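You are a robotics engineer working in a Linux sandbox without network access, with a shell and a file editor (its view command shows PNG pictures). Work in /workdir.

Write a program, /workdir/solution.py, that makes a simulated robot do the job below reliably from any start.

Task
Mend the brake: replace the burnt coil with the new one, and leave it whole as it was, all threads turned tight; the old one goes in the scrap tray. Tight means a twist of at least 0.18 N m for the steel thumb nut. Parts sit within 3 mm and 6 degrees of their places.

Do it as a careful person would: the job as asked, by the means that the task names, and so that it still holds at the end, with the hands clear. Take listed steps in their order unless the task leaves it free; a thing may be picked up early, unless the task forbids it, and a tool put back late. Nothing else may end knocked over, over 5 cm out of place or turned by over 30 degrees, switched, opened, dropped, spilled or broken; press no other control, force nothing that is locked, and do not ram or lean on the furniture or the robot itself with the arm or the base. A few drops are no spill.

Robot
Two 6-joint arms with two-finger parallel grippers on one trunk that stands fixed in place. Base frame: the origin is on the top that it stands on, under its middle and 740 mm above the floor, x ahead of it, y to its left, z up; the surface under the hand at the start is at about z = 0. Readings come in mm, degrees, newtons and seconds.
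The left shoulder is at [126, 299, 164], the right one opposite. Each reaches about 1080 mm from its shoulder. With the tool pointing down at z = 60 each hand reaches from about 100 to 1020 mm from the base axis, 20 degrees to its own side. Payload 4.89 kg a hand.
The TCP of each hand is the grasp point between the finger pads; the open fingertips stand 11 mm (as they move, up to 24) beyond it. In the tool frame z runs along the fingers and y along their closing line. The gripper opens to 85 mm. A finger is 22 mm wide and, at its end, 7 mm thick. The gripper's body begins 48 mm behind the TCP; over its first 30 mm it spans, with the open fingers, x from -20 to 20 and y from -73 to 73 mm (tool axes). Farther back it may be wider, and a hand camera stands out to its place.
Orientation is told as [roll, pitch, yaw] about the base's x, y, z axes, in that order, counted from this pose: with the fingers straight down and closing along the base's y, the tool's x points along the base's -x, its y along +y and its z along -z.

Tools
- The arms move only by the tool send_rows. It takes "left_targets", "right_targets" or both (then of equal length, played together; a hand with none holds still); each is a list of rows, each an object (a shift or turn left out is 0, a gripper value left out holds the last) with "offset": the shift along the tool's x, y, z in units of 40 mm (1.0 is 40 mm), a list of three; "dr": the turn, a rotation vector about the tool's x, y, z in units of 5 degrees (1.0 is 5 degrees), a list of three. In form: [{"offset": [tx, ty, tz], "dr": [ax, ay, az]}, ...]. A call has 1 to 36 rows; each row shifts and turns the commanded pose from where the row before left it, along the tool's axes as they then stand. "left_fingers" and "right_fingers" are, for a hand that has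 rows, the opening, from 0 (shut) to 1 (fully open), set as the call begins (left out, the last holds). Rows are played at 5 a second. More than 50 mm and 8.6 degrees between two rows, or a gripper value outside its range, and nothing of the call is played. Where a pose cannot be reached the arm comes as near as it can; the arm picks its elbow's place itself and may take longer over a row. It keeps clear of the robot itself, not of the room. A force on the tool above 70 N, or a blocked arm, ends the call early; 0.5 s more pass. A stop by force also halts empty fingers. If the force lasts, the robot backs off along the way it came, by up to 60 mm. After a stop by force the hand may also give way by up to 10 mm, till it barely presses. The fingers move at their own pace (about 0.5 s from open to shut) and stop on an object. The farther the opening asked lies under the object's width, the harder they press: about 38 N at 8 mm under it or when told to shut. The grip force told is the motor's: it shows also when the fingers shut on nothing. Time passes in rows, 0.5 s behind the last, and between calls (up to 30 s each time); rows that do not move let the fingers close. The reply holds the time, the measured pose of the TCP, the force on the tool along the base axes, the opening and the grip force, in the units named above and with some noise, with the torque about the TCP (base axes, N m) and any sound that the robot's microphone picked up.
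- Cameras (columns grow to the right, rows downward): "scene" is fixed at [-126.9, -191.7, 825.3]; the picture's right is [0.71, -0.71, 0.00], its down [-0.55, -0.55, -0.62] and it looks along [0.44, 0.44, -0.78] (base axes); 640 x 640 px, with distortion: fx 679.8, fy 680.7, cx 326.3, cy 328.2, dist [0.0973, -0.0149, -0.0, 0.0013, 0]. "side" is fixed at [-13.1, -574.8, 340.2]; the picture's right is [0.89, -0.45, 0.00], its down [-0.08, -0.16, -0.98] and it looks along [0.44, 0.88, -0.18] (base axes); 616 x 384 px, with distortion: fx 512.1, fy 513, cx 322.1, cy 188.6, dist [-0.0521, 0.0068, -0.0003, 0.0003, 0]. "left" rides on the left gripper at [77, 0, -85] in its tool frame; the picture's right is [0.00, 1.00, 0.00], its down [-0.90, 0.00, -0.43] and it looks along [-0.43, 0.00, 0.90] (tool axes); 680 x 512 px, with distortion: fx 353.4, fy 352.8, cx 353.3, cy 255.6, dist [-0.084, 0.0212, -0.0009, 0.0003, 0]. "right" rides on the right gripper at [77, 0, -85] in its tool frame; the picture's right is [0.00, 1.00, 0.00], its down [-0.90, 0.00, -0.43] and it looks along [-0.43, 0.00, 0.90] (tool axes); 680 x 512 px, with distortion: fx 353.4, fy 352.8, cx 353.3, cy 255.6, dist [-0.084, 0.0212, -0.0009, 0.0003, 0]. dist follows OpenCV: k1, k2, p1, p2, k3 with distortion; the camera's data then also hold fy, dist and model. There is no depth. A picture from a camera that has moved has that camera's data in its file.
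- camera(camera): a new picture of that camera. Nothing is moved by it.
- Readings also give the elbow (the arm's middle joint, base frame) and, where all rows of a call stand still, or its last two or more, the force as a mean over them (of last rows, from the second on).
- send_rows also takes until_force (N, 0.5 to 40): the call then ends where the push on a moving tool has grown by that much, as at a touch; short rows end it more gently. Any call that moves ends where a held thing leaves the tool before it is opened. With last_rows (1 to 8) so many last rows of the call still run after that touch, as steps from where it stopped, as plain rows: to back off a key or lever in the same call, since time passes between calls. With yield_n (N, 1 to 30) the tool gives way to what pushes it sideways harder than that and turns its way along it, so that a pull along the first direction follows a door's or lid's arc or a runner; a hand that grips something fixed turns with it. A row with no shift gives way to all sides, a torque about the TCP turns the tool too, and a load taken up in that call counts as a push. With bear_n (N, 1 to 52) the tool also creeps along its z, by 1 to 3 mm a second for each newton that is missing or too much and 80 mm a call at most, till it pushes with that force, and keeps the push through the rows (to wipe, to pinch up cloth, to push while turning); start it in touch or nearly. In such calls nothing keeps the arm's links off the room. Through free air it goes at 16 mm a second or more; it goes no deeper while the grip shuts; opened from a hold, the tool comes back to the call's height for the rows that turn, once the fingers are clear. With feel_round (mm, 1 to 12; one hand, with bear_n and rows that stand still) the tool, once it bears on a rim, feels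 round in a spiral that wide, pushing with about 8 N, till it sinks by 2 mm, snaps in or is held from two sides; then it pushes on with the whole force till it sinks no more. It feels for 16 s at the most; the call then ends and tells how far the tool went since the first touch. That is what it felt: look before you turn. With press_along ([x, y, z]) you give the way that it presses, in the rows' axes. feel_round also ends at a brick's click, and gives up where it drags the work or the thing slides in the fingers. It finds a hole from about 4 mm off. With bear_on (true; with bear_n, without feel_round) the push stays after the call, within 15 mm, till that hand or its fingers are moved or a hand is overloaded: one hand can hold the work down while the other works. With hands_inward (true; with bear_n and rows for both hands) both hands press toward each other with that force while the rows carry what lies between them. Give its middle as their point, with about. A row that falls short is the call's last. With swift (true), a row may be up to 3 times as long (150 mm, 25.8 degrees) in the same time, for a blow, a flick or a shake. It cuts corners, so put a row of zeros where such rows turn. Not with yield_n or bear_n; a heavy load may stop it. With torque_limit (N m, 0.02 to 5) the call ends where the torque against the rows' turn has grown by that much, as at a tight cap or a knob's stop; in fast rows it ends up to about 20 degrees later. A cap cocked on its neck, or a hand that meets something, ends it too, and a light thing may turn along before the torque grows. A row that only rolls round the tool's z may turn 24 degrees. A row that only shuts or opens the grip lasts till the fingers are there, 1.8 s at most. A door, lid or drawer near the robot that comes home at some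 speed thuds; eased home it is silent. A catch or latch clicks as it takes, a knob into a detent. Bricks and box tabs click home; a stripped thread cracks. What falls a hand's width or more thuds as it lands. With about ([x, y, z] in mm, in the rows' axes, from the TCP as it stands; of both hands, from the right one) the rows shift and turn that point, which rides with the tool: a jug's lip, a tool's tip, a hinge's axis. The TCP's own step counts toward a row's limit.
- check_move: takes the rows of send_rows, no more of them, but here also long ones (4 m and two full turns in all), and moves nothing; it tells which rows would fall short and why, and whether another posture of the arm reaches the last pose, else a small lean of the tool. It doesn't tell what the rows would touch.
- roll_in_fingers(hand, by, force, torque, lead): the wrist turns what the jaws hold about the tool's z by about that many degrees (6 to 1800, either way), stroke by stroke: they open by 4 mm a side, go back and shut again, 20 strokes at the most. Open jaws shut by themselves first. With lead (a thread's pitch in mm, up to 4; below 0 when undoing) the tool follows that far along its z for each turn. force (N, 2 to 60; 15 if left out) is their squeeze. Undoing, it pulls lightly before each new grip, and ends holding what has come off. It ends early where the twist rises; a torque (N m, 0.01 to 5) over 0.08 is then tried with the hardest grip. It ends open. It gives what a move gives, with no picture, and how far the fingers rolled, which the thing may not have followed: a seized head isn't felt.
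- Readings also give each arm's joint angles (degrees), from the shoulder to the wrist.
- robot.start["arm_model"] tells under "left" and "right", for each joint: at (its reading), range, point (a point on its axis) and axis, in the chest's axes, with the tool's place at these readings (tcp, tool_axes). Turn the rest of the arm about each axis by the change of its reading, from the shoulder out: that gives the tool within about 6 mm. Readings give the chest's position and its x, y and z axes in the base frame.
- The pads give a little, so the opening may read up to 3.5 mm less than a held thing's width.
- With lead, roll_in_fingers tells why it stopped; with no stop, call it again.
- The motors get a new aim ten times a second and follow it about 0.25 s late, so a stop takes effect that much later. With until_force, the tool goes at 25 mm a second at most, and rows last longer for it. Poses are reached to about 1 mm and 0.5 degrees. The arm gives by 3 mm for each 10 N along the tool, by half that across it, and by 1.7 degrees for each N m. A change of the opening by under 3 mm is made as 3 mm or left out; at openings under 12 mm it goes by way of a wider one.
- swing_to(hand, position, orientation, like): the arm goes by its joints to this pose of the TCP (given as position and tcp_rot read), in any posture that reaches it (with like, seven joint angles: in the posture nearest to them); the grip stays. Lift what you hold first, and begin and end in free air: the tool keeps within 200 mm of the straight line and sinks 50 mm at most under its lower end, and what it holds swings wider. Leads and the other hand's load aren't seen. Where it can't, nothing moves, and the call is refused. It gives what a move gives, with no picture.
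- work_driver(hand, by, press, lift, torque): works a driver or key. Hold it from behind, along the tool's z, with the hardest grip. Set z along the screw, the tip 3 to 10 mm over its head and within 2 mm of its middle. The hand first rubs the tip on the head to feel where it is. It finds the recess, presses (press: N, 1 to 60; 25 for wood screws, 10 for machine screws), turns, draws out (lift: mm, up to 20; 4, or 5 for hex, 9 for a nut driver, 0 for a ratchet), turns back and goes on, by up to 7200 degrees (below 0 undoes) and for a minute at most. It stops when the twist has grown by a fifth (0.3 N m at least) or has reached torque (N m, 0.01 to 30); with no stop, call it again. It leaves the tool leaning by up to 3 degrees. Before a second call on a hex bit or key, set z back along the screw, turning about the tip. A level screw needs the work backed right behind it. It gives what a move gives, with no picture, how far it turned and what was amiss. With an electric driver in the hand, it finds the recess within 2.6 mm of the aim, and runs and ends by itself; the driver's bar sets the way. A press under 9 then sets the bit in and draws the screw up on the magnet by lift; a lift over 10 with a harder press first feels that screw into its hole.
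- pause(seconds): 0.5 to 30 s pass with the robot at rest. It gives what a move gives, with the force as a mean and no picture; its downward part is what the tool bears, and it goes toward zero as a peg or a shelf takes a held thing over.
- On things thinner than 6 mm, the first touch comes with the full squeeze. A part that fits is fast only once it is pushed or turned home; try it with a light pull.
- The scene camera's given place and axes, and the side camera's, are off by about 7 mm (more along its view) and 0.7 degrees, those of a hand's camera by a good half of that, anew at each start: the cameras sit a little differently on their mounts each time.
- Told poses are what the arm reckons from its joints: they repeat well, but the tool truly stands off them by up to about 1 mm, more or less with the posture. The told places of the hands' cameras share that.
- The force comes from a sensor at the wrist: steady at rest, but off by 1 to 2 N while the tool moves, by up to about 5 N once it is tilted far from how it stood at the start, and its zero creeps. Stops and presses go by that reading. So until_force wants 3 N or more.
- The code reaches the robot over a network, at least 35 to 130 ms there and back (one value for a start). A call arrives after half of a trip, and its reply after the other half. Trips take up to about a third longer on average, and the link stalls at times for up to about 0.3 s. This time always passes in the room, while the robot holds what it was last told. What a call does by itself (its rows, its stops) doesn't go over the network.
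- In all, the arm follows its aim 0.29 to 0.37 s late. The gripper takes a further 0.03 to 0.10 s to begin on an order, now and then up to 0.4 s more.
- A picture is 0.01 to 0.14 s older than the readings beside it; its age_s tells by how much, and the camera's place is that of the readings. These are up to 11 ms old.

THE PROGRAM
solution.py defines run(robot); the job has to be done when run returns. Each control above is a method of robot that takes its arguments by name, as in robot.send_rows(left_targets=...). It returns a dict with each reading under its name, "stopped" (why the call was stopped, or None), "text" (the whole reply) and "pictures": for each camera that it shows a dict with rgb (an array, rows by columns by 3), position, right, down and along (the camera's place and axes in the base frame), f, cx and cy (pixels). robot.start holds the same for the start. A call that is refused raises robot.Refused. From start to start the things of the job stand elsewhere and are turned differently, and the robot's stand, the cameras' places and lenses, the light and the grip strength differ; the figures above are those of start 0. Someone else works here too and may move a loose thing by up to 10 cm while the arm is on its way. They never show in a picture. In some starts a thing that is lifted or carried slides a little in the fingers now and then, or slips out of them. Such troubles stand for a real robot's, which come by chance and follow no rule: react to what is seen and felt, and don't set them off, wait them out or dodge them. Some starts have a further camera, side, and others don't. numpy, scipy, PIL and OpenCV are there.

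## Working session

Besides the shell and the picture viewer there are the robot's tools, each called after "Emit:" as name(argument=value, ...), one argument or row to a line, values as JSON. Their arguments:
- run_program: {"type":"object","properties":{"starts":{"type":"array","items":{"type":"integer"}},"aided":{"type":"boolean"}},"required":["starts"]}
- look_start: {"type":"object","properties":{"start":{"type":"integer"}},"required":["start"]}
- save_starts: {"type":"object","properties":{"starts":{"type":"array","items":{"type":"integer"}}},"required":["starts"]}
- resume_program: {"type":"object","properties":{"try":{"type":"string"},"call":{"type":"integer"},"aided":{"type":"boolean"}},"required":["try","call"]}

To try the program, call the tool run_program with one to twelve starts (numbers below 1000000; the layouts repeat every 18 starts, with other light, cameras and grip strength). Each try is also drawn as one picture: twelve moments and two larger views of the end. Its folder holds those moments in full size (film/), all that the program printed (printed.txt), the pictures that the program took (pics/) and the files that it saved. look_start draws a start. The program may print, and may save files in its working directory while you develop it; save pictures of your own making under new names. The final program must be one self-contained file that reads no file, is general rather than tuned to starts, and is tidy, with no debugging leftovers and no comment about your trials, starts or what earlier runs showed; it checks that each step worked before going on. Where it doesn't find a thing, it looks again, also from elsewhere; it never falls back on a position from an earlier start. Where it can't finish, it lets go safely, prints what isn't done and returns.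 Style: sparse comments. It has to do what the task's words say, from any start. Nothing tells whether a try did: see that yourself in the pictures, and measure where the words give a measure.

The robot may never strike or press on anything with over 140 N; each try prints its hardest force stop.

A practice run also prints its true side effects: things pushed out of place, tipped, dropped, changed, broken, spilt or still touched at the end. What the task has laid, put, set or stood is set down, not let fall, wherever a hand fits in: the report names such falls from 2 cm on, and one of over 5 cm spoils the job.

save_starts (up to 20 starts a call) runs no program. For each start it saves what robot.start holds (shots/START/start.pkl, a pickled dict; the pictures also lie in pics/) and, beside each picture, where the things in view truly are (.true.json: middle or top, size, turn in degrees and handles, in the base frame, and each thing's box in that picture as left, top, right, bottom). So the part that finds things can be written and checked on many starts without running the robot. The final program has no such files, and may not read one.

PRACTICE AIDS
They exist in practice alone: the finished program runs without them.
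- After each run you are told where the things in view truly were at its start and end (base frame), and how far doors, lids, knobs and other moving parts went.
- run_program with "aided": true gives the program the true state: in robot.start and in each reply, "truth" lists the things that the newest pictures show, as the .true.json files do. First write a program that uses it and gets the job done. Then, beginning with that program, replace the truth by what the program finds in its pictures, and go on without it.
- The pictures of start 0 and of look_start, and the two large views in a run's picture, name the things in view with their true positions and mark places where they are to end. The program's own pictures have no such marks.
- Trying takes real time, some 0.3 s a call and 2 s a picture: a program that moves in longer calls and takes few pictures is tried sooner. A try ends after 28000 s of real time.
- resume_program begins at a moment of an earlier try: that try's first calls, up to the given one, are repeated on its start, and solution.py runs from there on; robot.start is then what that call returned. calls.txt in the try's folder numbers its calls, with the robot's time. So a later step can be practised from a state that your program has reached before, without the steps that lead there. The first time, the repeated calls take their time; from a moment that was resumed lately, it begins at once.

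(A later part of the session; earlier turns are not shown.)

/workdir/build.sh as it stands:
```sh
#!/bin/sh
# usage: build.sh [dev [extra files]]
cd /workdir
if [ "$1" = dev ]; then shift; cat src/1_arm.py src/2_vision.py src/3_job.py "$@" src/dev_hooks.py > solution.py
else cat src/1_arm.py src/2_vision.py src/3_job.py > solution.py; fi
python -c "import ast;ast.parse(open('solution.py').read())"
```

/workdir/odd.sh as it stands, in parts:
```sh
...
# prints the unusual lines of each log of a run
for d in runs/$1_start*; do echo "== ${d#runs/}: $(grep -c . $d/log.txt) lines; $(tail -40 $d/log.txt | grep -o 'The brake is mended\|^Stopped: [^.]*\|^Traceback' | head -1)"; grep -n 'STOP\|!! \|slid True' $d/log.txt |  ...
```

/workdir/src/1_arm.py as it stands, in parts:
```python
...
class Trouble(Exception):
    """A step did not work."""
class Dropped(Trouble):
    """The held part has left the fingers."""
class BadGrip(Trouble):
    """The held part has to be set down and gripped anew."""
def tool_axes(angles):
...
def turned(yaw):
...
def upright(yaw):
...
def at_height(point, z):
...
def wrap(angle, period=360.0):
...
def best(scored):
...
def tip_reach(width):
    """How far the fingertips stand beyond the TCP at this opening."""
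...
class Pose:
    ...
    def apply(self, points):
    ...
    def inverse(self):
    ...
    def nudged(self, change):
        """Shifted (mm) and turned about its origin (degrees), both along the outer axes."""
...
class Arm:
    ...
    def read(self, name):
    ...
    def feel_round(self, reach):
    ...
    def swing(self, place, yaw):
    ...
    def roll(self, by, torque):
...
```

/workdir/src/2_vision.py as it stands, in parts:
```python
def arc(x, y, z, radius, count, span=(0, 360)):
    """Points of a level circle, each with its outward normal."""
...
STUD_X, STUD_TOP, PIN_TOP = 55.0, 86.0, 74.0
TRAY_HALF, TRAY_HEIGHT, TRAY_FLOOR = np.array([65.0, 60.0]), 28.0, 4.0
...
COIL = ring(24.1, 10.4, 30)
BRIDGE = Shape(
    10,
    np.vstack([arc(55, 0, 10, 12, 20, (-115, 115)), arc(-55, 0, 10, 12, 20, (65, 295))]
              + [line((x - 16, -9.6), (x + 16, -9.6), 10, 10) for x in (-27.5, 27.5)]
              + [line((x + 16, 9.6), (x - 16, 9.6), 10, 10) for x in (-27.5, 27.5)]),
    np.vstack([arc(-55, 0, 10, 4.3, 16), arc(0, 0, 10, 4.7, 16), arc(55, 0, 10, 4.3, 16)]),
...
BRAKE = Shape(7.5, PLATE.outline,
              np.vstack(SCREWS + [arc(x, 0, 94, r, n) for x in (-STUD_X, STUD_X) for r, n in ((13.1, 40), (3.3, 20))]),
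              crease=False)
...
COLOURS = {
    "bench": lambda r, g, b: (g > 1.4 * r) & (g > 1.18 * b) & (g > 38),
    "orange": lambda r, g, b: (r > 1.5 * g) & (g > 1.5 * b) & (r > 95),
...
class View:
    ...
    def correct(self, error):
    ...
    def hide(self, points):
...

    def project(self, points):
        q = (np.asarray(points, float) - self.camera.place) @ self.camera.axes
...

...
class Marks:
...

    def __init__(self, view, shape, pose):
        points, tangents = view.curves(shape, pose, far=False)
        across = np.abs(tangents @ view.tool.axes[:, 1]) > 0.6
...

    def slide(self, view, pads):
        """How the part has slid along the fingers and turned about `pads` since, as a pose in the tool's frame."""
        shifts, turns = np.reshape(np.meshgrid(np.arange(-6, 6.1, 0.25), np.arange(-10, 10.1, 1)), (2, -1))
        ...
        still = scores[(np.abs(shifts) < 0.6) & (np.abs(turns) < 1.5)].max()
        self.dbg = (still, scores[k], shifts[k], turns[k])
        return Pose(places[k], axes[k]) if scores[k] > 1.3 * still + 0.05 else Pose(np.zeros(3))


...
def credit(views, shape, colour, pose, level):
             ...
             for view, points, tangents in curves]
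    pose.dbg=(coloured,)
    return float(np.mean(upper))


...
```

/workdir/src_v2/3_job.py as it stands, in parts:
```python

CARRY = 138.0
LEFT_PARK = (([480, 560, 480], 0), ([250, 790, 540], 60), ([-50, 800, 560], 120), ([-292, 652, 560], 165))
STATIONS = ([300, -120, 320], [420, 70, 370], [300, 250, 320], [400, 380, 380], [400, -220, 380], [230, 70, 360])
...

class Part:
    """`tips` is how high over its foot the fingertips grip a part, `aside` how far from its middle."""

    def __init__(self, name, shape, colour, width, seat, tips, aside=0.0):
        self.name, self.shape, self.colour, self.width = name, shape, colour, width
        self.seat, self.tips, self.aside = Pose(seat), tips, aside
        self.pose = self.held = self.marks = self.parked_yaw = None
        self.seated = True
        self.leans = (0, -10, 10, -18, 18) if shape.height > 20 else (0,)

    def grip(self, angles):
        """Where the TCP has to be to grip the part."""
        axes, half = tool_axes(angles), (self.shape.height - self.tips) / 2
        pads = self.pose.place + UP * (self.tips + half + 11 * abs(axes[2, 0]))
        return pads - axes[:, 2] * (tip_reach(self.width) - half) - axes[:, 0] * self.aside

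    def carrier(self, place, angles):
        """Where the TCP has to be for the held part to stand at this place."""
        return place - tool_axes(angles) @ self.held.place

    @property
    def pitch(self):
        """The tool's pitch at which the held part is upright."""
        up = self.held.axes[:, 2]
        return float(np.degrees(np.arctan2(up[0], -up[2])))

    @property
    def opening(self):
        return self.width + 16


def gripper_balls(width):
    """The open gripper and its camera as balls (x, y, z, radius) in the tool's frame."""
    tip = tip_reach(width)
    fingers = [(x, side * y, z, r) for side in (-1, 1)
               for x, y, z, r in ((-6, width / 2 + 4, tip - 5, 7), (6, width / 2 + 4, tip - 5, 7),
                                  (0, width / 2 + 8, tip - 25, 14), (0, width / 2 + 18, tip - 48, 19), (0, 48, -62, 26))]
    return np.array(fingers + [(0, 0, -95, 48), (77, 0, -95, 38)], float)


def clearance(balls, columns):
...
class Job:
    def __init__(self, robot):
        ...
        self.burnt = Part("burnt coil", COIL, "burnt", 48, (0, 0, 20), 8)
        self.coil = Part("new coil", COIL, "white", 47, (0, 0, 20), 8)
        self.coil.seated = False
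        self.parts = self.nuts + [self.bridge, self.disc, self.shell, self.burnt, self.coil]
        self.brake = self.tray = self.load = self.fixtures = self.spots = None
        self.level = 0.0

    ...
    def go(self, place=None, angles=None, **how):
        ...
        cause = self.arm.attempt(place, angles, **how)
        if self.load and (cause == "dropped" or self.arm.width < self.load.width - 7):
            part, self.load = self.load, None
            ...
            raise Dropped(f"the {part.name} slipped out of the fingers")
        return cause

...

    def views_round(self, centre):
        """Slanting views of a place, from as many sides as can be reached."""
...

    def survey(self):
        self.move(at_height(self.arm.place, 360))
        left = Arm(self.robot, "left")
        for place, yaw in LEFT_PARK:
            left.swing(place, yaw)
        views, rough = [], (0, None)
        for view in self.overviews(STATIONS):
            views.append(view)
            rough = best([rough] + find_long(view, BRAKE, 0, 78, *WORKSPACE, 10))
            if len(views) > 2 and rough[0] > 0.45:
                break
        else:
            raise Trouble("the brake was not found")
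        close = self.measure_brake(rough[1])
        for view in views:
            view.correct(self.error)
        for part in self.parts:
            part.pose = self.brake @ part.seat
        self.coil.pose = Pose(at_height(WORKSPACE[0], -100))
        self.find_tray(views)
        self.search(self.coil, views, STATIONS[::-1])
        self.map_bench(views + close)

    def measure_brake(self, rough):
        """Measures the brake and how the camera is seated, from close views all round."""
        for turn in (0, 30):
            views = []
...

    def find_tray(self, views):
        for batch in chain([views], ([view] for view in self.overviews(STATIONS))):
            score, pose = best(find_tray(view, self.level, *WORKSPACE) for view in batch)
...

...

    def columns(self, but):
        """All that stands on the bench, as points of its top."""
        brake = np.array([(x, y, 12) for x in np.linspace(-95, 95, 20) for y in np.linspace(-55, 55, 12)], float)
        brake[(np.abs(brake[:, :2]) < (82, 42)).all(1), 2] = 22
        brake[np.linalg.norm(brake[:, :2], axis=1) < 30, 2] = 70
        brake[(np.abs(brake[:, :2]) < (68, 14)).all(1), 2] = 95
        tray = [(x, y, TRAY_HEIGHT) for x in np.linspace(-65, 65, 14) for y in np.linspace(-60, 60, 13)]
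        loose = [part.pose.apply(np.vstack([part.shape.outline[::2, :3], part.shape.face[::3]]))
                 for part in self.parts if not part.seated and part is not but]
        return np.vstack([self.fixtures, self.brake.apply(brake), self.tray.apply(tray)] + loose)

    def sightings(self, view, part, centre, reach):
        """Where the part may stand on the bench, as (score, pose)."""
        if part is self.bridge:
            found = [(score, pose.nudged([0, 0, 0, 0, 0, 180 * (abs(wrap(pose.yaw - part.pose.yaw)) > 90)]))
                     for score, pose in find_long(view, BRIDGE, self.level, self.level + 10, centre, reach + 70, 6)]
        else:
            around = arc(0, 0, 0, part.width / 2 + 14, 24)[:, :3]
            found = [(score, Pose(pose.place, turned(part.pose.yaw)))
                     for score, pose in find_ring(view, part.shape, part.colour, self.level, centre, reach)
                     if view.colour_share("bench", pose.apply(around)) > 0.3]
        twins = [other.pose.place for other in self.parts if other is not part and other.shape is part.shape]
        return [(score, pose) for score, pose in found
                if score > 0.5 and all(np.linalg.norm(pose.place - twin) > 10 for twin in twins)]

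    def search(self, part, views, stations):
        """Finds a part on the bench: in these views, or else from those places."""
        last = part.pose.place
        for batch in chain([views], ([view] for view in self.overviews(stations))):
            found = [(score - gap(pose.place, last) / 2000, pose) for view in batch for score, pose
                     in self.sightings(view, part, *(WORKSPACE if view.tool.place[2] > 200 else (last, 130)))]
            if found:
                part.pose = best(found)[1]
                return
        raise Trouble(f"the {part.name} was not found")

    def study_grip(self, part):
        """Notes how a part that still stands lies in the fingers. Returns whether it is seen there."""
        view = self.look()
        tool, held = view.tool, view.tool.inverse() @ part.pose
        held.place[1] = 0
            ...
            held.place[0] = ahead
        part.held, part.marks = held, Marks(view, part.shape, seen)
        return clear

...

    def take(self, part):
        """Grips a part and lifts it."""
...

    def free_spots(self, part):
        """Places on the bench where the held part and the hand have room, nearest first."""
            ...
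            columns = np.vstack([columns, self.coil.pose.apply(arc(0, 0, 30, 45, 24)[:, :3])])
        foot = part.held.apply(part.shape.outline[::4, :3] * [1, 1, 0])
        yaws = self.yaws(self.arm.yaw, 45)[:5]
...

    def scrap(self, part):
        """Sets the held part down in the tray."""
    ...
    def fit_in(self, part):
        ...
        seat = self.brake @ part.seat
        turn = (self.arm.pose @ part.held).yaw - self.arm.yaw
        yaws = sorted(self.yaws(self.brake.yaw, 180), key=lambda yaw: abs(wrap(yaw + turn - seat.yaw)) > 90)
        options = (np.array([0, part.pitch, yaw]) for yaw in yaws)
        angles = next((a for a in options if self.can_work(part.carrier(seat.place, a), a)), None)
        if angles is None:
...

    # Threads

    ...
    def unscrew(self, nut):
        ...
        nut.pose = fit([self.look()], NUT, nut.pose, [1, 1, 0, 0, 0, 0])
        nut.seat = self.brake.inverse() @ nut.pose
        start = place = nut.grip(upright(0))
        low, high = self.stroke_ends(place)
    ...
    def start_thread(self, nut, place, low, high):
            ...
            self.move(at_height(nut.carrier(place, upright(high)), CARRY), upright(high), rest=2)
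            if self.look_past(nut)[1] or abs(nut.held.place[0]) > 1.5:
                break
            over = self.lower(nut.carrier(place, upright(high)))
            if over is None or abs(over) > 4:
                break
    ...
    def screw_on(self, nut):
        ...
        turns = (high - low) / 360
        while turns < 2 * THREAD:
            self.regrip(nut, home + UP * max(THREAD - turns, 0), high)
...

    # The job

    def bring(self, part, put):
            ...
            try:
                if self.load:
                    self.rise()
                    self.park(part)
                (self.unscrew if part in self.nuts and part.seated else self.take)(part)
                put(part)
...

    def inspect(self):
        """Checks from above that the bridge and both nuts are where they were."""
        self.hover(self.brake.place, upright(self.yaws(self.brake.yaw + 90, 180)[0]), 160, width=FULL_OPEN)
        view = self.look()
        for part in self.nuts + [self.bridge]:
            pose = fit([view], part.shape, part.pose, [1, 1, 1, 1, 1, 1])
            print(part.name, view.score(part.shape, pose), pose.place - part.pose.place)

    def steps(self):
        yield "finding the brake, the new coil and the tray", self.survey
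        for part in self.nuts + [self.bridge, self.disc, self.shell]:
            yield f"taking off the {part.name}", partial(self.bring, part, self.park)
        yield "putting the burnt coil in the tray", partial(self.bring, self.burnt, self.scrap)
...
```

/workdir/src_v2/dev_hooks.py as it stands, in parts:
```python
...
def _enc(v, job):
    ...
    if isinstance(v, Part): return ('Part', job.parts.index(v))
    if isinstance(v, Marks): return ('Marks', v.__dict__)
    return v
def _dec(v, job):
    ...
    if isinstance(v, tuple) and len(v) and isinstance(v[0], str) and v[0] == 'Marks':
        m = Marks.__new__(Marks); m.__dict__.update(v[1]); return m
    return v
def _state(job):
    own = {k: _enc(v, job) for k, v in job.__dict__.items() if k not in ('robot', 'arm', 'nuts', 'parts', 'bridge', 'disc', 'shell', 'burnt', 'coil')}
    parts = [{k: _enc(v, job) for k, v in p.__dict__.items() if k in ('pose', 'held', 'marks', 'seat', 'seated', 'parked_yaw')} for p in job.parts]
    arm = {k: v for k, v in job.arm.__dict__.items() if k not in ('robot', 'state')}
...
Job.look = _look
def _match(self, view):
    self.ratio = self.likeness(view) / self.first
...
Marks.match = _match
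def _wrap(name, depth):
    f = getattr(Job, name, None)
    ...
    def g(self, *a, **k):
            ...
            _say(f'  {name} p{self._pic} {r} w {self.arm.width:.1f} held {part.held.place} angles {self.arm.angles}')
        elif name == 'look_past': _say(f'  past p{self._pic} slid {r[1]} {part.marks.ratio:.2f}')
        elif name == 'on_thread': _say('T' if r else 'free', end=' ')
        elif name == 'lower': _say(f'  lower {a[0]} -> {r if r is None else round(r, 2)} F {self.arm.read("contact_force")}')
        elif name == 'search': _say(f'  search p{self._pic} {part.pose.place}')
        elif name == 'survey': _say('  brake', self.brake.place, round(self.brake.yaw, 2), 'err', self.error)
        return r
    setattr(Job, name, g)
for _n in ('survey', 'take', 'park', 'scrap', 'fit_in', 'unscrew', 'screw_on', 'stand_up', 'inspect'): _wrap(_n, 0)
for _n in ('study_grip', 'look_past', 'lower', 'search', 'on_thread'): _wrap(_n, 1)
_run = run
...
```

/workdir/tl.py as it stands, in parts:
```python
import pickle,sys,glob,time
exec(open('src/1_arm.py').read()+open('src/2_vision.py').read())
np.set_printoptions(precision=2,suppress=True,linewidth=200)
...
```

```bash
cd /workdir
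python - <<'E'
s=open('src/2_vision.py').read()
s=s.replace("        self.dbg = (still, scores[k], shifts[k], turns[k])\n","").replace("scores[k] > 1.3 * still + 0.05","scores[k] > 1.15 * still")
s=s.replace("    pose.dbg=(coloured,)\n","")
s=s.replace('''    def project(self, points):''','''    def clutter(self):
        """The pixels that do not show the bare bench, and those next to them."""
        return cv2.dilate((~COLOURS["bench"](*np.moveaxis(self.image, -1, 0))).astype(np.uint8), np.ones((5, 5), np.uint8))

    def project(self, points):''')
open('src/2_vision.py','w').write(s)

s=open('src/3_job.py').read()
def swap(a,b,new):
    global s
    i=s.index(a); j=s.index(b,i); s=s[:i]+new+s[j:]
s=s.replace("CARRY = 138.0\n","CARRY, CARRY_FALLEN = 138.0, 185.0\nPITCHES = (-30, -15, 0, 15, 30, 50)\n")
swap("class Part:","def gripper_balls",'''class Part:
    """`tips` is how high over its foot the fingertips grip a part, `aside` how far from its middle."""

    def __init__(self, name, shape, colour, width, seat, tips, aside=0.0):
        self.name, self.shape, self.colour, self.width = name, shape, colour, width
        self.seat, self.tips, self.aside = Pose(seat), tips, aside
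        self.pose = self.held = self.marks = self.parked_yaw = None
        self.seated, self.fallen = True, False
        self.leans = (0, -10, 10, -18, 18) if shape.height > 20 else (0,)
        self.opening = width + 16

    @property
    def middle(self):
        return self.pose.apply(self.shape.middle)

    @property
    def axis(self):
        """The direction across which the jaws have to close."""
        return self.pose.axes[:, 0 if self.shape is BRIDGE else 2]

    def grip(self, angles):
        """Where the TCP has to be to grip the part, with the pads' lower corners clear of what it lies on."""
        axes = tool_axes(angles)
        slant, waist = abs(axes[2, 0]), self.middle - axes[:, 0] * self.aside
        spare = waist[2] - self.pose.apply(self.shape.corners)[:, 2].min() - (1.5 if self.fallen else self.tips)
        shift = np.clip(11 - spare / (slant - axes[2, 2]), 0, 7) if slant > 0.4 else 0
        depth = min((spare - (11 - shift) * slant) / -axes[2, 2], 9)
        return waist + axes[:, 2] * (depth - tip_reach(self.width)) + axes[:, 0] * np.sign(axes[2, 0]) * shift

    def carrier(self, place, angles):
        """Where the TCP has to be for the held part to stand at this place."""
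        pose = Pose(np.zeros(3), tool_axes(angles)) @ self.held
        return place - at_height(pose.apply(self.shape.middle), pose.apply(self.shape.corners)[:, 2].min())

    def righting(self, axis):
        """The tool's pitch at which the part is upright, given its axis in the tool's frame."""
        pitch = float(np.degrees(np.arctan2(axis[0], -axis[2])))
        return wrap(pitch + 90, 180) if self.shape is BRIDGE else pitch

    @property
    def pitch(self):
        return self.righting(self.held.axes[:, 0 if self.shape is BRIDGE else 2])


''')
s=s.replace('''COIL, "white", 47''','''COIL, "wound", 47''')
s=s.replace("self.brake = self.tray = self.load = self.fixtures = self.spots = None\n","self.brake = self.tray = self.over_tray = self.load = self.fixtures = self.spots = None\n        self.first_sights = []\n")
swap('''        if self.load and (cause == "dropped"''','''        return cause''','''        if self.load and (cause == "dropped" or self.arm.width < 5):
            part, self.load = self.load, None
            part.pose, part.seated, part.fallen = self.arm.pose @ part.held, False, True
            raise Dropped(f"the {part.name} slipped out of the fingers")
''')
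swap("    def survey(self):","    def measure_brake",'''    def survey(self):
        self.move(at_height(self.arm.place, 360))
        left = Arm(self.robot, "left")
        for place, yaw in LEFT_PARK:
            with suppress(self.robot.Refused):
                left.swing(place, yaw)
        views, rough = [], (0, None)
        for view in self.overviews(STATIONS):
            views.append(view)
            rough = best([rough] + find_long(view, BRAKE, 0, 78, *WORKSPACE, 10))
            if len(views) > 2 and rough[0] > 0.45:
                break
        else:
            raise Trouble("the brake was not found")
        close = self.measure_brake(rough[1])
        for view in views:
            view.correct(self.error)
            self.first_sights.append((view.tool.place, view.clutter()))
        for part in self.parts:
            part.pose = self.brake @ part.seat
        self.find_tray(views)
        if not any(self.sight(self.coil, batch, *WORKSPACE) for batch in self.batches(views)):
            raise Trouble("the new coil was not found")
        self.map_bench(views + close)

''')
s=s.replace('''    def views_round(self, centre):''','''    def batches(self, views):
        """These views, then one overview after another."""
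        return chain([views], ([view] for view in self.overviews(STATIONS[::-1])))

    def views_round(self, centre):''')
s=s.replace("for batch in chain([views], ([view] for view in self.overviews(STATIONS))):","for batch in self.batches(views):")
swap("    def columns(self, but):","    def study_grip",'''    def columns(self, but):
        """All that stands on the bench, as points of its top."""
        brake = np.array([(x, y, 10) for x in np.linspace(-95, 95, 33) for y in np.linspace(-55, 55, 19)], float)
        brake[(np.abs(brake[:, :2]) < (78, 38)).all(1), 2] = 20
        posts = [arc(x, 0, z, radius, 8)[:, :3] for x, z, radius in
                 ((0, 50, 9), (0, PIN_TOP, 4), (-STUD_X, 68, 7), (STUD_X, 68, 7), (-STUD_X, STUD_TOP, 3), (STUD_X, STUD_TOP, 3))]
        tray = np.array([(x, y, TRAY_HEIGHT) for x in np.linspace(-63, 63, 19) for y in np.linspace(-58, 58, 17)])
        tray[(np.abs(tray[:, :2]) < TRAY_HALF - 4).all(1), 2] = TRAY_FLOOR
        parts = [part.pose.apply(np.vstack([part.shape.outline[::2, :3], part.shape.face[::3]]))
                 for part in self.parts if part is not but]
        return np.vstack([self.fixtures, self.brake.apply(np.vstack([brake] + posts)), self.tray.apply(tray)] + parts)

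    def is_twin(self, part, pose):
        """Whether another part of the same shape is known to be there."""
        return any(np.linalg.norm(pose.apply(part.shape.middle) - other.middle) < 10
                   for other in self.parts if other is not part and other.shape is part.shape)

    def sight(self, part, views, centre, reach):
        """Whether the part is seen standing on the bench; if so, notes where."""
        found, around = [], arc(0, 0, 0, part.width / 2 + 14, 24)[:, :3]
        for view in views:
            if part is self.bridge:
                found += find_long(view, BRIDGE, self.level, self.level + 10, centre, reach + 70, 6)
            else:
                found += [(score, pose) for score, pose in find_ring(view, part.shape, part.colour, self.level, centre, reach)
                          if view.colour_share("bench", pose.apply(around)) > 0.3]
        found = [(score - gap(pose.place, centre) / 2000, pose) for score, pose in found
                 if score > 0.5 and not self.is_twin(part, pose)]
        if found:
            part.pose = best(found)[1]
        return bool(found)

    def places_to_look(self, part):
        """Where the part was last, where its colour shows on what was bare bench, the brake and the tray."""
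        yield part.middle
        for station, clutter in sorted(self.first_sights, key=lambda sight: gap(sight[0], part.middle)):
            for view in self.overviews([station]):
                view.hidden |= clutter
                for other in self.parts:
                    if other is not part:
                        view.hide(other.pose.apply(other.shape.corners * 1.15))
                yield from (patch[0] for patch in patches(view, part.colour, self.level + 15, *WORKSPACE, 50)[:3])
        yield from self.brake.apply([(-STUD_X, 0, 0), (STUD_X, 0, 0)])
        yield self.tray.place

    def track_down(self, part):
        """Finds a part, however it lies."""
        found, visited = (0.3, None), []
        for place in self.places_to_look(part):
            if all(gap(place, other) > 45 for other in visited):
                visited.append(place)
                views = self.views_round(place)
                if len(views) > 1:
                    found = best([found] + [(score, pose) for score, pose in
                                            find_fallen(views, part.shape, part.colour, at_height(place, self.level), 105)
                                            if not self.is_twin(part, pose)])
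            if found[0] > 0.5:
                break
        if found[1] is None:
            raise Trouble(f"the {part.name} was not found")
        part.pose, part.parked_yaw = found[1], None
        if part.pose.tilt > 90 and not part.shape.hub:
            part.pose = part.pose @ Pose(UP * part.shape.height, DOWN)

''')
s=s.replace('''        part.held, part.marks = held, Marks(view, part.shape, seen)''','''        part.held, part.marks = held, Marks(view, part.shape, seen, held)''')
swap("    def take(self, part):","    def free_spots",'''    def plan_rescue(self, part, failed):
        """The tool's angles for gripping a fallen part so that it can be turned upright, or at least moved."""
        columns = self.columns(part)

        def cost(angles):
            axis = part.axis @ tool_axes(angles)
            skew, pitch = np.degrees(np.arcsin(min(abs(axis[1]), 1))), part.righting(axis)
            left_over = abs(pitch - np.clip(pitch, PITCHES[0], PITCHES[-1]))
            if part is self.bridge:
                hold = 2 * skew + abs(pitch) / 2
            else:
                hold = min(skew + left_over / 4, 130 - skew) + abs(angles[1]) / 10
            return (hold - 3 * min(room(part.opening - 4, part.grip(angles), angles, columns), 5)
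                    + 30 * sum(abs(wrap(angles[2] - yaw, 180)) < 20 for yaw in failed))

        yaws = self.yaws(np.degrees(np.arctan2(part.axis[1], part.axis[0])), 15)
        for angles in sorted((np.array([0, pitch, yaw]) for pitch in PITCHES for yaw in yaws), key=cost)[:60]:
            if self.can_work(part.grip(angles), angles):
                return angles
        raise Trouble(f"the {part.name} lies out of reach")

    def stand_up(self, part):
        """Finds a fallen part and stands it on the bench, turning it as far as the hand can at each grip."""
        failed = []
        for _ in range(10):
            self.track_down(part)
            if part.pose.tilt < 5 and abs(part.pose.place[2] - self.level) < 3:
                part.pose, part.fallen = Pose(at_height(part.pose.place, self.level), turned(part.pose.yaw)), False
                return
            angles = self.plan_rescue(part, failed)
            self.hover(part.grip(angles), angles, CARRY_FALLEN, width=part.opening - 4)
            over = self.lower(part.grip(angles), beyond=0)
            if over is None or over < 6:
                self.go(self.arm.place + UP * (over is not None))
                self.go(width=0, rest=3)
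                if self.arm.width > 6:
                    part.held, part.marks, self.load, failed = self.arm.pose.inverse() @ part.pose, None, part, []
                    self.lift(CARRY_FALLEN)
                    self.park(part)
                    continue
                self.go(width=part.opening - 4, rest=2)
            failed.append(angles[2])
        raise Trouble(f"the {part.name} could not be stood up")

    def take(self, part):
        """Grips a standing part and lifts it."""
        for attempt in range(8):
            if part.fallen:
                self.stand_up(part)
            angles = self.plan_grip(part)
            self.hover(part.grip(angles), angles, width=part.opening)
            if not part.seated:
                last = part.pose.place
                part.fallen = not self.sight(part, [self.look()], last, 120)
                if part.fallen or gap(last, part.pose.place) > 8:
                    continue
                if part is self.bridge:
                    angles[2] += wrap(part.pose.yaw - angles[2], 180)
            if self.lower(part.grip(angles), angles, beyond=0) is None:
                self.go(width=0, rest=3)
                if -4.5 < self.arm.width - part.width < 2.5 and (self.study_grip(part) or part.seated):
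                    self.load, part.seated = part, False
                    self.lift()
                    return
                self.go(width=part.opening, rest=2)
            self.rise()
            if attempt:
                part.seated, part.fallen = False, True
        raise Trouble(f"the {part.name} could not be gripped")

    def lift(self, height=CARRY):
        self.move(self.arm.place + 12 * UP, step=4)
        self.rise(height)

    def let_go(self, level):
        part, self.load = self.load, None
        pose = self.arm.pose @ part.held
        part.pose = Pose(at_height(pose.apply(part.shape.middle), level), turned(pose.yaw))
        if part.fallen:
            self.move(width=self.arm.width + 10, rest=2)
            self.move(self.arm.place - 30 * self.arm.pose.axes[:, 2], step=8)
        else:
            self.move(width=part.opening, rest=2)
        self.rise(rest=2)

''')
swap("        foot = part.held.apply(","    def scrap(self",'''        body = part.held.apply(part.shape.corners[::4])
        on_edge = part is self.bridge and self.arm.width < 14
        yaws = self.yaws(self.arm.yaw, 45)[:8 if part.fallen else 5]
        for spot in sorted(self.spots, key=lambda spot: gap(spot, self.brake.place + [40, 0, 0])):
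            distances = np.linalg.norm(columns[:, :2] - spot[:2], axis=1)
            if spot[0] < 110 or distances.min() < (45 if part.fallen else 30):
                continue
            near = columns[distances < distances.min() + 150]
            for yaw in yaws:
                angles = np.array([35 * on_edge, np.clip(part.pitch, PITCHES[0], PITCHES[-1]), yaw])
                place = part.carrier(spot, angles)
                balls = np.c_[Pose(place, tool_axes(angles)).apply(body), np.zeros(len(body))]
                if clearance(balls, near) > 22 and room(part.opening, place, angles, near) > 15:
                    if self.can_work(place, angles, 25):
                        yield spot, angles
                    break

    def look_past(self, part):
        """Notes how the held part has slid in the fingers, and returns the view without it."""
        view = self.look()
        if part.marks:
            part.held = part.marks.follow(view, UP * (tip_reach(part.width) - 6))
        view.hide((view.tool @ part.held).apply(part.shape.middle + (part.shape.corners - part.shape.middle)
                                                * (1.5 if part.fallen else 1.15)))
        return view

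    def park(self, part):
        """Sets the held part down on a bare piece of the bench."""
        height = CARRY_FALLEN if part.fallen else CARRY
        for _ in range(6):
            self.rise(height)
            spot, angles = next(self.free_spots(part), (None, None))
            if spot is None:
                break
            self.hover(part.carrier(spot, angles), angles, height)
            view = self.look_past(part)
            outline = (part.shape.corners - part.shape.middle) @ (view.tool.axes @ part.held.axes).T
            bare, seen = view.has_colour("bench", np.vstack([spot + outline[::2] * [k, k, 0] for k in (0.5, 1, 1.25)]))
            if (seen & ~bare).sum() < 6:
                over = self.lower(part.carrier(spot, angles), beyond=15)
                if over is not None and over < (25 if part.fallen else 8):
                    part.parked_yaw = angles[2]
                    self.let_go(self.level)
                    return
            self.fixtures = np.vstack([self.fixtures, arc(*spot[:2], 35, 30, 12)[:, :3]])
        raise Trouble(f"no free place was found for the {part.name}")

''')
swap("    def scrap(self","    # Threads",'''    def in_tray(self):
        """Whether the burnt coil is seen standing in the tray."""
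        self.hover(*self.over_tray, 170, width=FULL_OPEN)
        for batch in self.batches([self.look()]):
            self.find_tray(batch)
            for score, pose in find_ring(batch[0], COIL, self.burnt.colour, self.level + TRAY_FLOOR, self.tray.place, 45):
                if score > 0.4:
                    self.burnt.pose = pose
                    return True
        return False

    def scrap(self, part):
        """Sets the held part down in the tray."""
        for _ in range(6):
            floor = self.tray.place + UP * TRAY_FLOOR
            options = (np.array([0, part.pitch + lean, yaw]) for lean in part.leans for yaw in self.yaws(self.tray.yaw, 45))
            angles = next((a for a in options if self.can_work(part.carrier(floor, a), a)), None)
            if angles is None:
                raise Trouble("the scrap tray is out of reach")
            self.over_tray = part.carrier(floor, angles), angles
            self.hover(*self.over_tray, 170)
            self.find_tray([self.look_past(part)])
            if gap(self.tray.place, floor) < 15 and self.arm.place[2] < 200:
                over = self.lower(part.carrier(floor, angles), beyond=12)
                if over is not None and over < 10:
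                    self.let_go(floor[2])
                    part.fallen = not self.in_tray()
                    if part.fallen:
                        raise BadGrip("the burnt coil does not stand in the tray")
                    return
        raise Trouble("the burnt coil could not be set down in the tray")

    def fit_in(self, part):
        """Lowers the held part into its seat, feeling for the way in where it lands on a rim."""
        seat = self.brake @ part.seat
        options = (np.array([0, part.pitch, yaw]) for yaw in self.yaws(self.brake.yaw, 180))
        angles = next((a for a in options if self.can_work(part.carrier(seat.place, a), a)), None)
        if angles is None:
            raise BadGrip(f"the {part.name} cannot be brought to its seat")
        for _ in range(2):
            self.hover(part.carrier(seat.place, angles), angles)
            self.look_past(part)
            angles[1] = part.pitch
            place = part.carrier(seat.place, angles)
            over = self.lower(place, angles)
            if over is not None and over > 1.5:
                self.arm.feel_round(4)
                over = self.lower(at_height(self.arm.place, place[2]))
            if over is not None and abs(over) < 3.5:
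                self.let_go(seat.place[2])
                part.pose, part.seated = seat, True
                return
        raise BadGrip(f"the {part.name} would not go into its seat")

''')
s=s.replace('''        nut.seat = self.brake.inverse() @ nut.pose
''','''        nut.seat.place[:2] = self.brake.inverse().apply(nut.pose.place)[:2]
''')
s=s.replace('''            if self.look_past(nut)[1] or abs(nut.held.place[0]) > 1.5:
                break
''','''            self.look_past(nut)
            if abs(nut.pitch) > 3.5 or abs(nut.held.place[0]) > 1.5:
                break
''')
swap("        while turns < 2 * THREAD:","    # The job",'''        while turns < 1.5 * THREAD:
            self.regrip(nut, home + UP * max(THREAD - turns, 0), high)
            cause = self.go(self.arm.place - UP * (high - low) / 360, upright(low), turn=23, torque_limit=0.15)
            turns += (high - self.arm.yaw) / 360
            if cause == "twist" and (turns < THREAD - 2 or any(self.arm.roll(90, torque) for torque in TORQUES)):
                break
        self.move(width=nut.width + 10, rest=2)
        self.rise()
        nut.seated = True
        if not THREAD - 2 <= turns < 1.5 * THREAD:
            nut.pose = seat.nudged(np.r_[UP * max(THREAD - turns, 0), 0, 0, 0])
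            raise BadGrip("the thumb nut did not come tight where it should")

''')
s=s.replace('''                if self.load:
                    self.rise()
                    self.park(part)
                (self''','''                if self.load:
                    self.park(part)
                (self''')
s=s.replace('''            if self.load:
                self.rise()
                self.park(self.load)''','''            if self.load:
                self.park(self.load)''')
swap("    def inspect(self):","    def steps(self)",'''    def inspect(self):
        """Checks that the burnt coil is still in the tray, and the bridge and both nuts where they were."""
        if not self.in_tray():
            self.burnt.fallen = True
            self.bring(self.burnt, self.scrap)
        views = self.views_round(self.brake.place)
        for part in self.nuts + [self.bridge]:
            pose = fit(views, part.shape, part.pose, [2, 2, 2, 0, 0, 1])
            if np.linalg.norm(pose.place - part.pose.place) > 2.5 or max(view.score(part.shape, pose) for view in views) < 0.4:
                raise Trouble(f"the {part.name} is not seen in its place")

''')
open('src/3_job.py','w').write(s)

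s=open('src/2_vision.py').read()
s=s.replace('''    def __init__(self, view, shape, pose):
        points, tangents = view.curves(shape, pose, far=False)''','''    def __init__(self, view, shape, pose, held):
        self.held = held
        points, tangents = view.curves(shape, pose, far=False)''')
s=s.replace('''    def slide(self, view, pads):
        """How the part has slid along the fingers and turned about `pads` since, as a pose in the tool's frame."""''','''    def follow(self, view, pads):
        """The part's pose in the tool's frame, after any slide along the fingers and turn about `pads`."""''')
s=s.replace("return Pose(places[k], axes[k]) if scores[k] > 1.15 * still else Pose(np.zeros(3))","return Pose(places[k], axes[k]) @ self.held if scores[k] > 1.15 * still else self.held")
open('src/2_vision.py','w').write(s)

s=open('src/dev_hooks.py').read()
i=s.index("def _match"); j=s.index("def _wrap"); s=s[:i]+s[j:]
s=s.replace('''    if isinstance(v, Marks): return ('Marks', v.__dict__)''','''    if isinstance(v, Marks): return ('Marks', {k: _enc(x, job) for k, x in v.__dict__.items()})''')
s=s.replace("m.__dict__.update(v[1])","m.__dict__.update({k: _dec(x, job) for k, x in v[1].items()})")
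s=s.replace("'seated', 'parked_yaw')","'seated', 'fallen', 'parked_yaw')")
s=s.replace('''        elif name == 'look_past': _say(f'  past p{self._pic} slid {r[1]} {part.marks.ratio:.2f}')''','''        elif name == 'look_past':
            if part.marks and part.held is not part.marks.held: _say(f'  past p{self._pic} SLID {part.held.place - part.marks.held.place} pitch {part.pitch:.1f}')
        elif name == 'track_down':
            t = [q for q in self.robot.last.get('truth') or [] if 'centre' in q]; c = part.pose.apply(UP * part.shape.height / 2)
            t = min(t, key=lambda q: np.linalg.norm(q['centre'] - c), default=None)
            _say(f'  TRACK p{self._pic} {c} tilt {part.pose.tilt:.0f} true', t and (t['name'], t['centre'], t['tilt']))
        elif name == 'plan_rescue': _say('  PLAN', r, f'room {room(part.opening - 4, part.grip(r), r, self.columns(part)):.0f}')
        elif name == 'let_go': _say('  let go', self.arm.angles)
        elif name == 'in_tray': _say('  in tray', r, self.burnt.pose.place)''')
s=s.replace('''        elif name == 'search': _say(f'  search p{self._pic} {part.pose.place}')''','''        elif name == 'sight': _say(f'  sight p{self._pic} {r} {part.pose.place}')''')
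s=s.replace("('study_grip', 'look_past', 'lower', 'search', 'on_thread')","('study_grip', 'look_past', 'lower', 'sight', 'on_thread', 'track_down', 'plan_rescue', 'in_tray')")
s=s.replace("def _wrap(name, depth):",'''_ff = find_fallen
def find_fallen(views, shape, colour, centre, reach):
    r = list(_ff(views, shape, colour, centre, reach))
    _say(f'  FALLEN p{_N[0] - len(views)}+{len(views)} {centre[:2]}', [f'{s:.2f}@{np.round(p.apply(shape.middle)).astype(int)}' for s, p in r if s > 0.25])
    return r
def _wrap(name, depth):''')
open('src/dev_hooks.py','w').write(s)
E
sed -i "s/slid True/SLID\\\\|TRACK/" odd.sh; cat odd.sh | tail -1 | cut -c150-300; python - <<'E'
import json,glob
t=json.load(open(glob.glob('/workdir/shots/0/pics/*scene*.true.json')[0]))
print(json.dumps(t)[:1500])
E
```

```text
\|^Traceback' | head -1)"; grep -n 'STOP\|!! \|SLID\|TRACK' $d/log.txt | grep -v 'it sank' | cut -c1-170 | head -${2:-4}; done
{"time_s": 0.0, "things": [{"name": "spool brake body", "centre": [225.0, 200.0, 43.0], "size": [190.0, 110.0, 86.0], "yaw": -90.0, "tilt": 0, "foot_top_z": [0.0, 86.0], "box": [230, 335, 379, 463]}, {"name": "new coil", "centre": [303.0, 309.0, 15.0], "size": [48.0, 48.0, 30.0], "yaw": -17.0, "tilt": 0, "foot_top_z": [0.0, 30.0], "box": [273, 298, 305, 335]}, {"name": "steel coil shell", "centre": [225.0, 200.0, 37.0], "size": [57.0, 57.0, 34.0], "yaw": -90.0, "tilt": 0, "foot_top_z": [20.0, 54.0], "box": [281, 370, 323, 405]}, {"name": "lined brake disc", "centre": [225.0, 200.0, 60.0], "size": [54.0, 54.0, 12.0], "yaw": -90.0, "tilt": 0, "foot_top_z": [54.0, 66.0], "box": [282, 353, 322, 391]}, {"name": "orange brake bridge", "centre": [225.0, 200.0, 73.0], "size": [134.0, 24.0, 10.0], "yaw": -90.0, "tilt": 0, "foot_top_z": [68.0, 78.0], "box":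 [265, 340, 341, 400]}, {"name": "steel thumb nut", "centre": [225.0, 255.0, 86.0], "size": [26.0, 26.0, 16.0], "yaw": -90.0, "tilt": 0, "foot_top_z": [78.0, 94.0], "box": [262, 327, 283, 346]}, {"name": "steel thumb nut", "centre": [225.0, 145.0, 86.0], "size": [26.0, 26.0, 16.0], "yaw": -90.0, "tilt": 0, "foot_top_z": [78.0, 94.0], "box": [321, 373, 343, 395]}, {"name": "scrap tray", "top": [209.0, -18.0, 4.0], "size": [122.0, 112.0], "yaw": -94.0}, {"name": "leaflet", "centre": [513.0, 74.0, 133.0], "size": [420.0, 193.0, 265.0], "yaw": -96.0, "tilt": 0, "foot_top_z": [0.0, 265.0], "box": [357, 96, 661, 465]}, {"name": "scrap tray
```

```bash
cd /workdir && python - <<'E'
s=open('src/3_job.py').read()
def rep(a,b):
    global s
    assert s.count(a)==1,(a,s.count(a)); s=s.replace(a,b)
rep('''    """`tips` is how high over its foot the fingertips grip a part, `aside` how far from its middle."""

    def __init__(self, name, shape, colour, width, seat, tips, aside=0.0):
        self.name, self.shape, self.colour, self.width = name, shape, colour, width
''','''    """`colour` is that of a part's top and `body` that of all of it, where they differ.
    `tips` is how high over its foot the fingertips grip it, `aside` how far from its middle."""

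    def __init__(self, name, shape, colour, width, seat, tips, aside=0.0, body=None):
        self.name, self.shape, self.colour, self.body, self.width = name, shape, colour, body or colour, width
''')
rep('''COIL, "wound", 47, (0, 0, 20), 8)''','''COIL, "white", 47, (0, 0, 20), 8, body="wound")''')
rep("patches(view, part.colour,","patches(view, part.body,")
rep("find_fallen(views, part.shape, part.colour,","find_fallen(views, part.shape, part.body,")
rep('''            part.pose = best(found)[1]
        return bool(found)''','''            pose = best(found)[1]
            turn = wrap(pose.yaw - part.pose.yaw, 180) if part is self.bridge else 0
            part.pose = Pose(pose.place, turned(part.pose.yaw + turn))
        return bool(found)''')
rep('''        options = (np.array([0, part.pitch, yaw]) for yaw in self.yaws(self.brake.yaw, 180))
''','''        turn = (self.arm.pose @ part.held).yaw - self.arm.yaw
        yaws = sorted(self.yaws(self.brake.yaw, 180), key=lambda yaw: abs(wrap(yaw + turn - seat.yaw)) > 90)
        options = (np.array([0, part.pitch, yaw]) for yaw in yaws)
''')
open('src/3_job.py','w').write(s)
E
cat > src/x.py <<'E'


def run(robot):
    job = Job(robot); arm = job.arm
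    job.survey()
    rng = np.random.default_rng(int(abs(job.coil.pose.place[0] * 7 + job.error[0] * 1000)))
    def toss(part, over_brake):
        job.rise(CARRY_FALLEN)
        for _ in range(20):
            at = job.brake.place + ([rng.uniform(-45, 45), rng.uniform(-85, 85), 0] if over_brake else [rng.uniform(70, 110), rng.uniform(-100, 100), 0])
            angles = np.array([0, rng.choice([-35, 0, 55]) if not over_brake else 0, arm.heading + rng.uniform(-120, 120)])
            place = at_height(at, 138 if over_brake else 85)
            if job.can_work(place, angles) and room(60, place, angles, job.columns(part)) > 5: break
        job.hover(place, angles, CARRY_FALLEN); job.move(place, step=10)
        job.load = None; job.go(width=part.opening, rest=5); job.rise()
        part.pose, part.fallen, part.seated = arm.pose @ part.held, True, False
        _say('TOSSED', part.name, angles)
    def rescue(part):
        for _ in range(3):
            try: job.stand_up(part); _say('RESCUED', part.name); return
            except Dropped as e: _say(e)
            except Trouble as e: _say('FAILED', e); job.withdraw(); return
    for nut in job.nuts:
        job.unscrew(nut); toss(nut, False); rescue(nut)
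    for part in job.nuts + [job.bridge, job.disc, job.shell, job.coil]:
        if not part.fallen:
            try: job.take(part); toss(part, part in (job.nuts[0], job.bridge, job.disc))
            except Dropped: pass
            rescue(part)
    for view in job.overviews(STATIONS[:3]): pass
    job.withdraw()
E
./build.sh dev src/x.py
```

```text
(no output)
```

Emit:
run_program(
  starts=[0,3,4,6,12,15],
  aided=true,
)

```text
start 0: the program ran to its end; ended at 1225 s after 822 calls; force stops 0; side effects: sb disc on the floor; picture: runs/019_start0/film.png
truly, at the start (base frame, mm): spool brake body middle [225.0, 200.0, 43.0], turned -90.0 degrees; new coil middle [303.0, 309.0, 15.0], turned -17.0 degrees; steel coil shell middle [225.0, 200.0, 37.0], turned -90.0 degrees; lined brake disc middle [225.0, 200.0, 60.0], turned -90.0 degrees; orange brake bridge middle [225.0, 200.0, 73.0], turned -90.0 degrees; steel thumb nut middle [225.0, 255.0, 86.0], turned -90.0 degrees; steel thumb nut middle [225.0, 145.0, 86.0], turned -90.0 degrees; scrap tray top [209.0, -18.0, 4.0], turned -94.0 degrees; leaflet middle [513.0, 74.0, 133.0], turned -96.0 degrees; scrap tray middle [209.0, -18.0, 14.0], turned -94.0 degrees
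truly, at the end (base frame, mm): spool brake body middle [225.0, 200.0, 43.0], turned -90.0 degrees; new coil middle [311.0, 329.0, 15.0], turned 47.0 degrees; steel coil shell middle [341.0, 161.0, 17.0], turned -162.0 degrees; lined brake disc middle [-4313.0, -1112.0, -713.0], turned 20.0 degrees; orange brake bridge middle [338.0, 36.0, 5.0], turned 130.0 degrees; steel thumb nut middle [344.0, 209.0, 11.0], turned -73.0 degrees; steel thumb nut middle [307.0, 268.0, 8.0], turned 79.0 degrees; burnt coil middle [225.0, 200.0, 35.0], turned -90.0 degrees; scrap tray top [209.0, -18.0, 4.0], turned -94.0 degrees; leaflet middle [522.0, 73.0, 133.0], turned -93.0 degrees; scrap tray middle [209.0, -18.0, 14.0], turned -94.0 degrees

start 3: the program ran to its end; ended at 1954 s after 1376 calls; force stops 0; side effects: sb nut on the floor; picture: runs/019_start3/film.png
truly, at the start (base frame, mm): spool brake body middle [275.0, 100.0, 43.0], turned -90.0 degrees; new coil middle [304.0, 238.0, 15.0], turned 22.0 degrees; steel coil shell middle [275.0, 100.0, 37.0], turned -90.0 degrees; lined brake disc middle [275.0, 100.0, 60.0], turned -90.0 degrees; orange brake bridge middle [275.0, 100.0, 73.0], turned -90.0 degrees; steel thumb nut middle [275.0, 155.0, 86.0], turned -90.0 degrees; steel thumb nut middle [275.0, 45.0, 86.0], turned -90.0 degrees; scrap tray top [225.0, -79.0, 4.0], turned -68.0 degrees; leaflet middle [587.0, 145.0, 133.0], turned -108.0 degrees
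truly, at the end (base frame, mm): spool brake body middle [275.0, 100.0, 43.0], turned -90.0 degrees; new coil middle [161.0, 141.0, 15.0], turned 120.0 degrees; steel coil shell middle [381.0, 9.0, 17.0], turned 141.0 degrees; lined brake disc middle [145.0, 62.0, 6.0], turned 84.0 degrees; orange brake bridge middle [400.0, 131.0, 5.0], turned -53.0 degrees; steel thumb nut middle [-639.0, 161.0, -727.0], turned -168.0 degrees; steel thumb nut middle [403.0, 44.0, 8.0], turned 136.0 degrees; burnt coil middle [275.0, 100.0, 35.0], turned -90.0 degrees; scrap tray top [225.0, -79.0, 4.0], turned -68.0 degrees; leaflet middle [587.0, 145.0, 133.0], turned -108.0 degrees

start 4: the program ran to its end; ended at 1001 s after 583 calls; force stops 0; side effects: none; picture: runs/019_start4/film.png
truly, at the start (base frame, mm): spool brake body middle [225.0, 50.0, 43.0], turned -90.0 degrees; new coil middle [282.0, 265.0, 15.0], turned 91.0 degrees; steel coil shell middle [225.0, 50.0, 37.0], turned -90.0 degrees; lined brake disc middle [225.0, 50.0, 60.0], turned -90.0 degrees; orange brake bridge middle [225.0, 50.0, 73.0], turned -90.0 degrees; steel thumb nut middle [225.0, 105.0, 86.0], turned -90.0 degrees; steel thumb nut middle [225.0, -5.0, 86.0], turned -90.0 degrees; scrap tray top [163.0, -154.0, 4.0], turned -115.0 degrees; leaflet middle [536.0, 189.0, 133.0], turned -93.0 degrees
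truly, at the end (base frame, mm): spool brake body middle [225.0, 50.0, 43.0], turned -90.0 degrees; new coil middle [359.0, 67.0, 15.0], turned -94.0 degrees; steel coil shell middle [332.0, -29.0, 17.0], turned -50.0 degrees; lined brake disc middle [220.0, -105.0, 6.0], turned -80.0 degrees; orange brake bridge middle [347.0, 143.0, 5.0], turned -43.0 degrees; steel thumb nut middle [151.0, -23.0, 8.0], turned 12.0 degrees; steel thumb nut middle [356.0, 26.0, 8.0], turned 141.0 degrees; burnt coil middle [225.0, 50.0, 35.0], turned -90.0 degrees; scrap tray top [139.0, -216.0, 4.0], turned -127.0 degrees; leaflet middle [554.0, 191.0, 133.0], turned -89.0 degrees

start 6: the program ran to its end; ended at 1210 s after 774 calls; force stops 0; side effects: none; picture: runs/019_start6/film.png
truly, at the start (base frame, mm): spool brake body middle [225.0, 150.0, 43.0], turned -90.0 degrees; new coil middle [213.0, 296.0, 15.0], turned 19.0 degrees; steel coil shell middle [225.0, 150.0, 37.0], turned -90.0 degrees; lined brake disc middle [225.0, 150.0, 60.0], turned -90.0 degrees; orange brake bridge middle [225.0, 150.0, 73.0], turned -90.0 degrees; steel thumb nut middle [225.0, 205.0, 86.0], turned -90.0 degrees; steel thumb nut middle [225.0, 95.0, 86.0], turned -90.0 degrees; scrap tray top [323.0, -54.0, 4.0], turned -59.0 degrees; scrap tray middle [323.0, -54.0, 14.0], turned -59.0 degrees; leaflet middle [592.0, 201.0, 133.0], turned -107.0 degrees
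truly, at the end (base frame, mm):

start 12: the program ran to its end; ended at 993 s after 701 calls; force stops 0; side effects: none; picture: runs/019_start12/film.png
truly, at the start (base frame, mm): spool brake body middle [225.0, 150.0, 43.0], turned -90.0 degrees; new coil middle [293.0, 265.0, 15.0], turned -77.0 degrees; steel coil shell middle [225.0, 150.0, 37.0], turned -90.0 degrees; lined brake disc middle [225.0, 150.0, 60.0], turned -90.0 degrees; orange brake bridge middle [225.0, 150.0, 73.0], turned -90.0 degrees; steel thumb nut middle [225.0, 205.0, 86.0], turned -90.0 degrees; steel thumb nut middle [225.0, 95.0, 86.0], turned -90.0 degrees; scrap tray top [345.0, -58.0, 4.0], turned -90.0 degrees; leaflet middle [614.0, 47.0, 133.0], turned -82.0 degrees; scrap tray middle [345.0, -58.0, 14.0], turned -90.0 degrees
truly, at the end (base frame, mm): spool brake body middle [225.0, 150.0, 43.0], turned -90.0 degrees; new coil middle [326.0, 106.0, 15.0], turned 119.0 degrees; steel coil shell middle [349.0, 58.0, 17.0], turned -43.0 degrees; lined brake disc middle [321.0, 217.0, 6.0], turned 76.0 degrees; orange brake bridge middle [371.0, 182.0, 5.0], turned 23.0 degrees; steel thumb nut middle [27.0, 53.0, 13.0], turned -62.0 degrees; steel thumb nut middle [358.0, 125.0, 8.0], turned 126.0 degrees; burnt coil middle [225.0, 150.0, 35.0], turned -90.0 degrees; scrap tray top [345.0, -58.0, 4.0], turned -90.0 degrees; scrap tray middle [345.0, -58.0, 14.0], turned -90.0 degrees; leaflet middle [624.0, 48.0, 133.0], turned -83.0 degrees

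start 15: the program ran to its end; ended at 708 s after 469 calls; force stops 0; side effects: none; picture: runs/019_start15/film.png
truly, at the start (base frame, mm): spool brake body middle [275.0, 200.0, 43.0], turned -90.0 degrees; new coil middle [161.0, 266.0, 15.0], turned -70.0 degrees; steel coil shell middle [275.0, 200.0, 37.0], turned -90.0 degrees; lined brake disc middle [275.0, 200.0, 60.0], turned -90.0 degrees; orange brake bridge middle [275.0, 200.0, 73.0], turned -90.0 degrees; steel thumb nut middle [275.0, 255.0, 86.0], turned -90.0 degrees; steel thumb nut middle [275.0, 145.0, 86.0], turned -90.0 degrees; scrap tray top [276.0, -56.0, 4.0], turned -83.0 degrees; leaflet middle [620.0, 87.0, 133.0], turned -84.0 degrees; scrap tray middle [276.0, -56.0, 14.0], turned -83.0 degrees
truly, at the end (base frame, mm):
```

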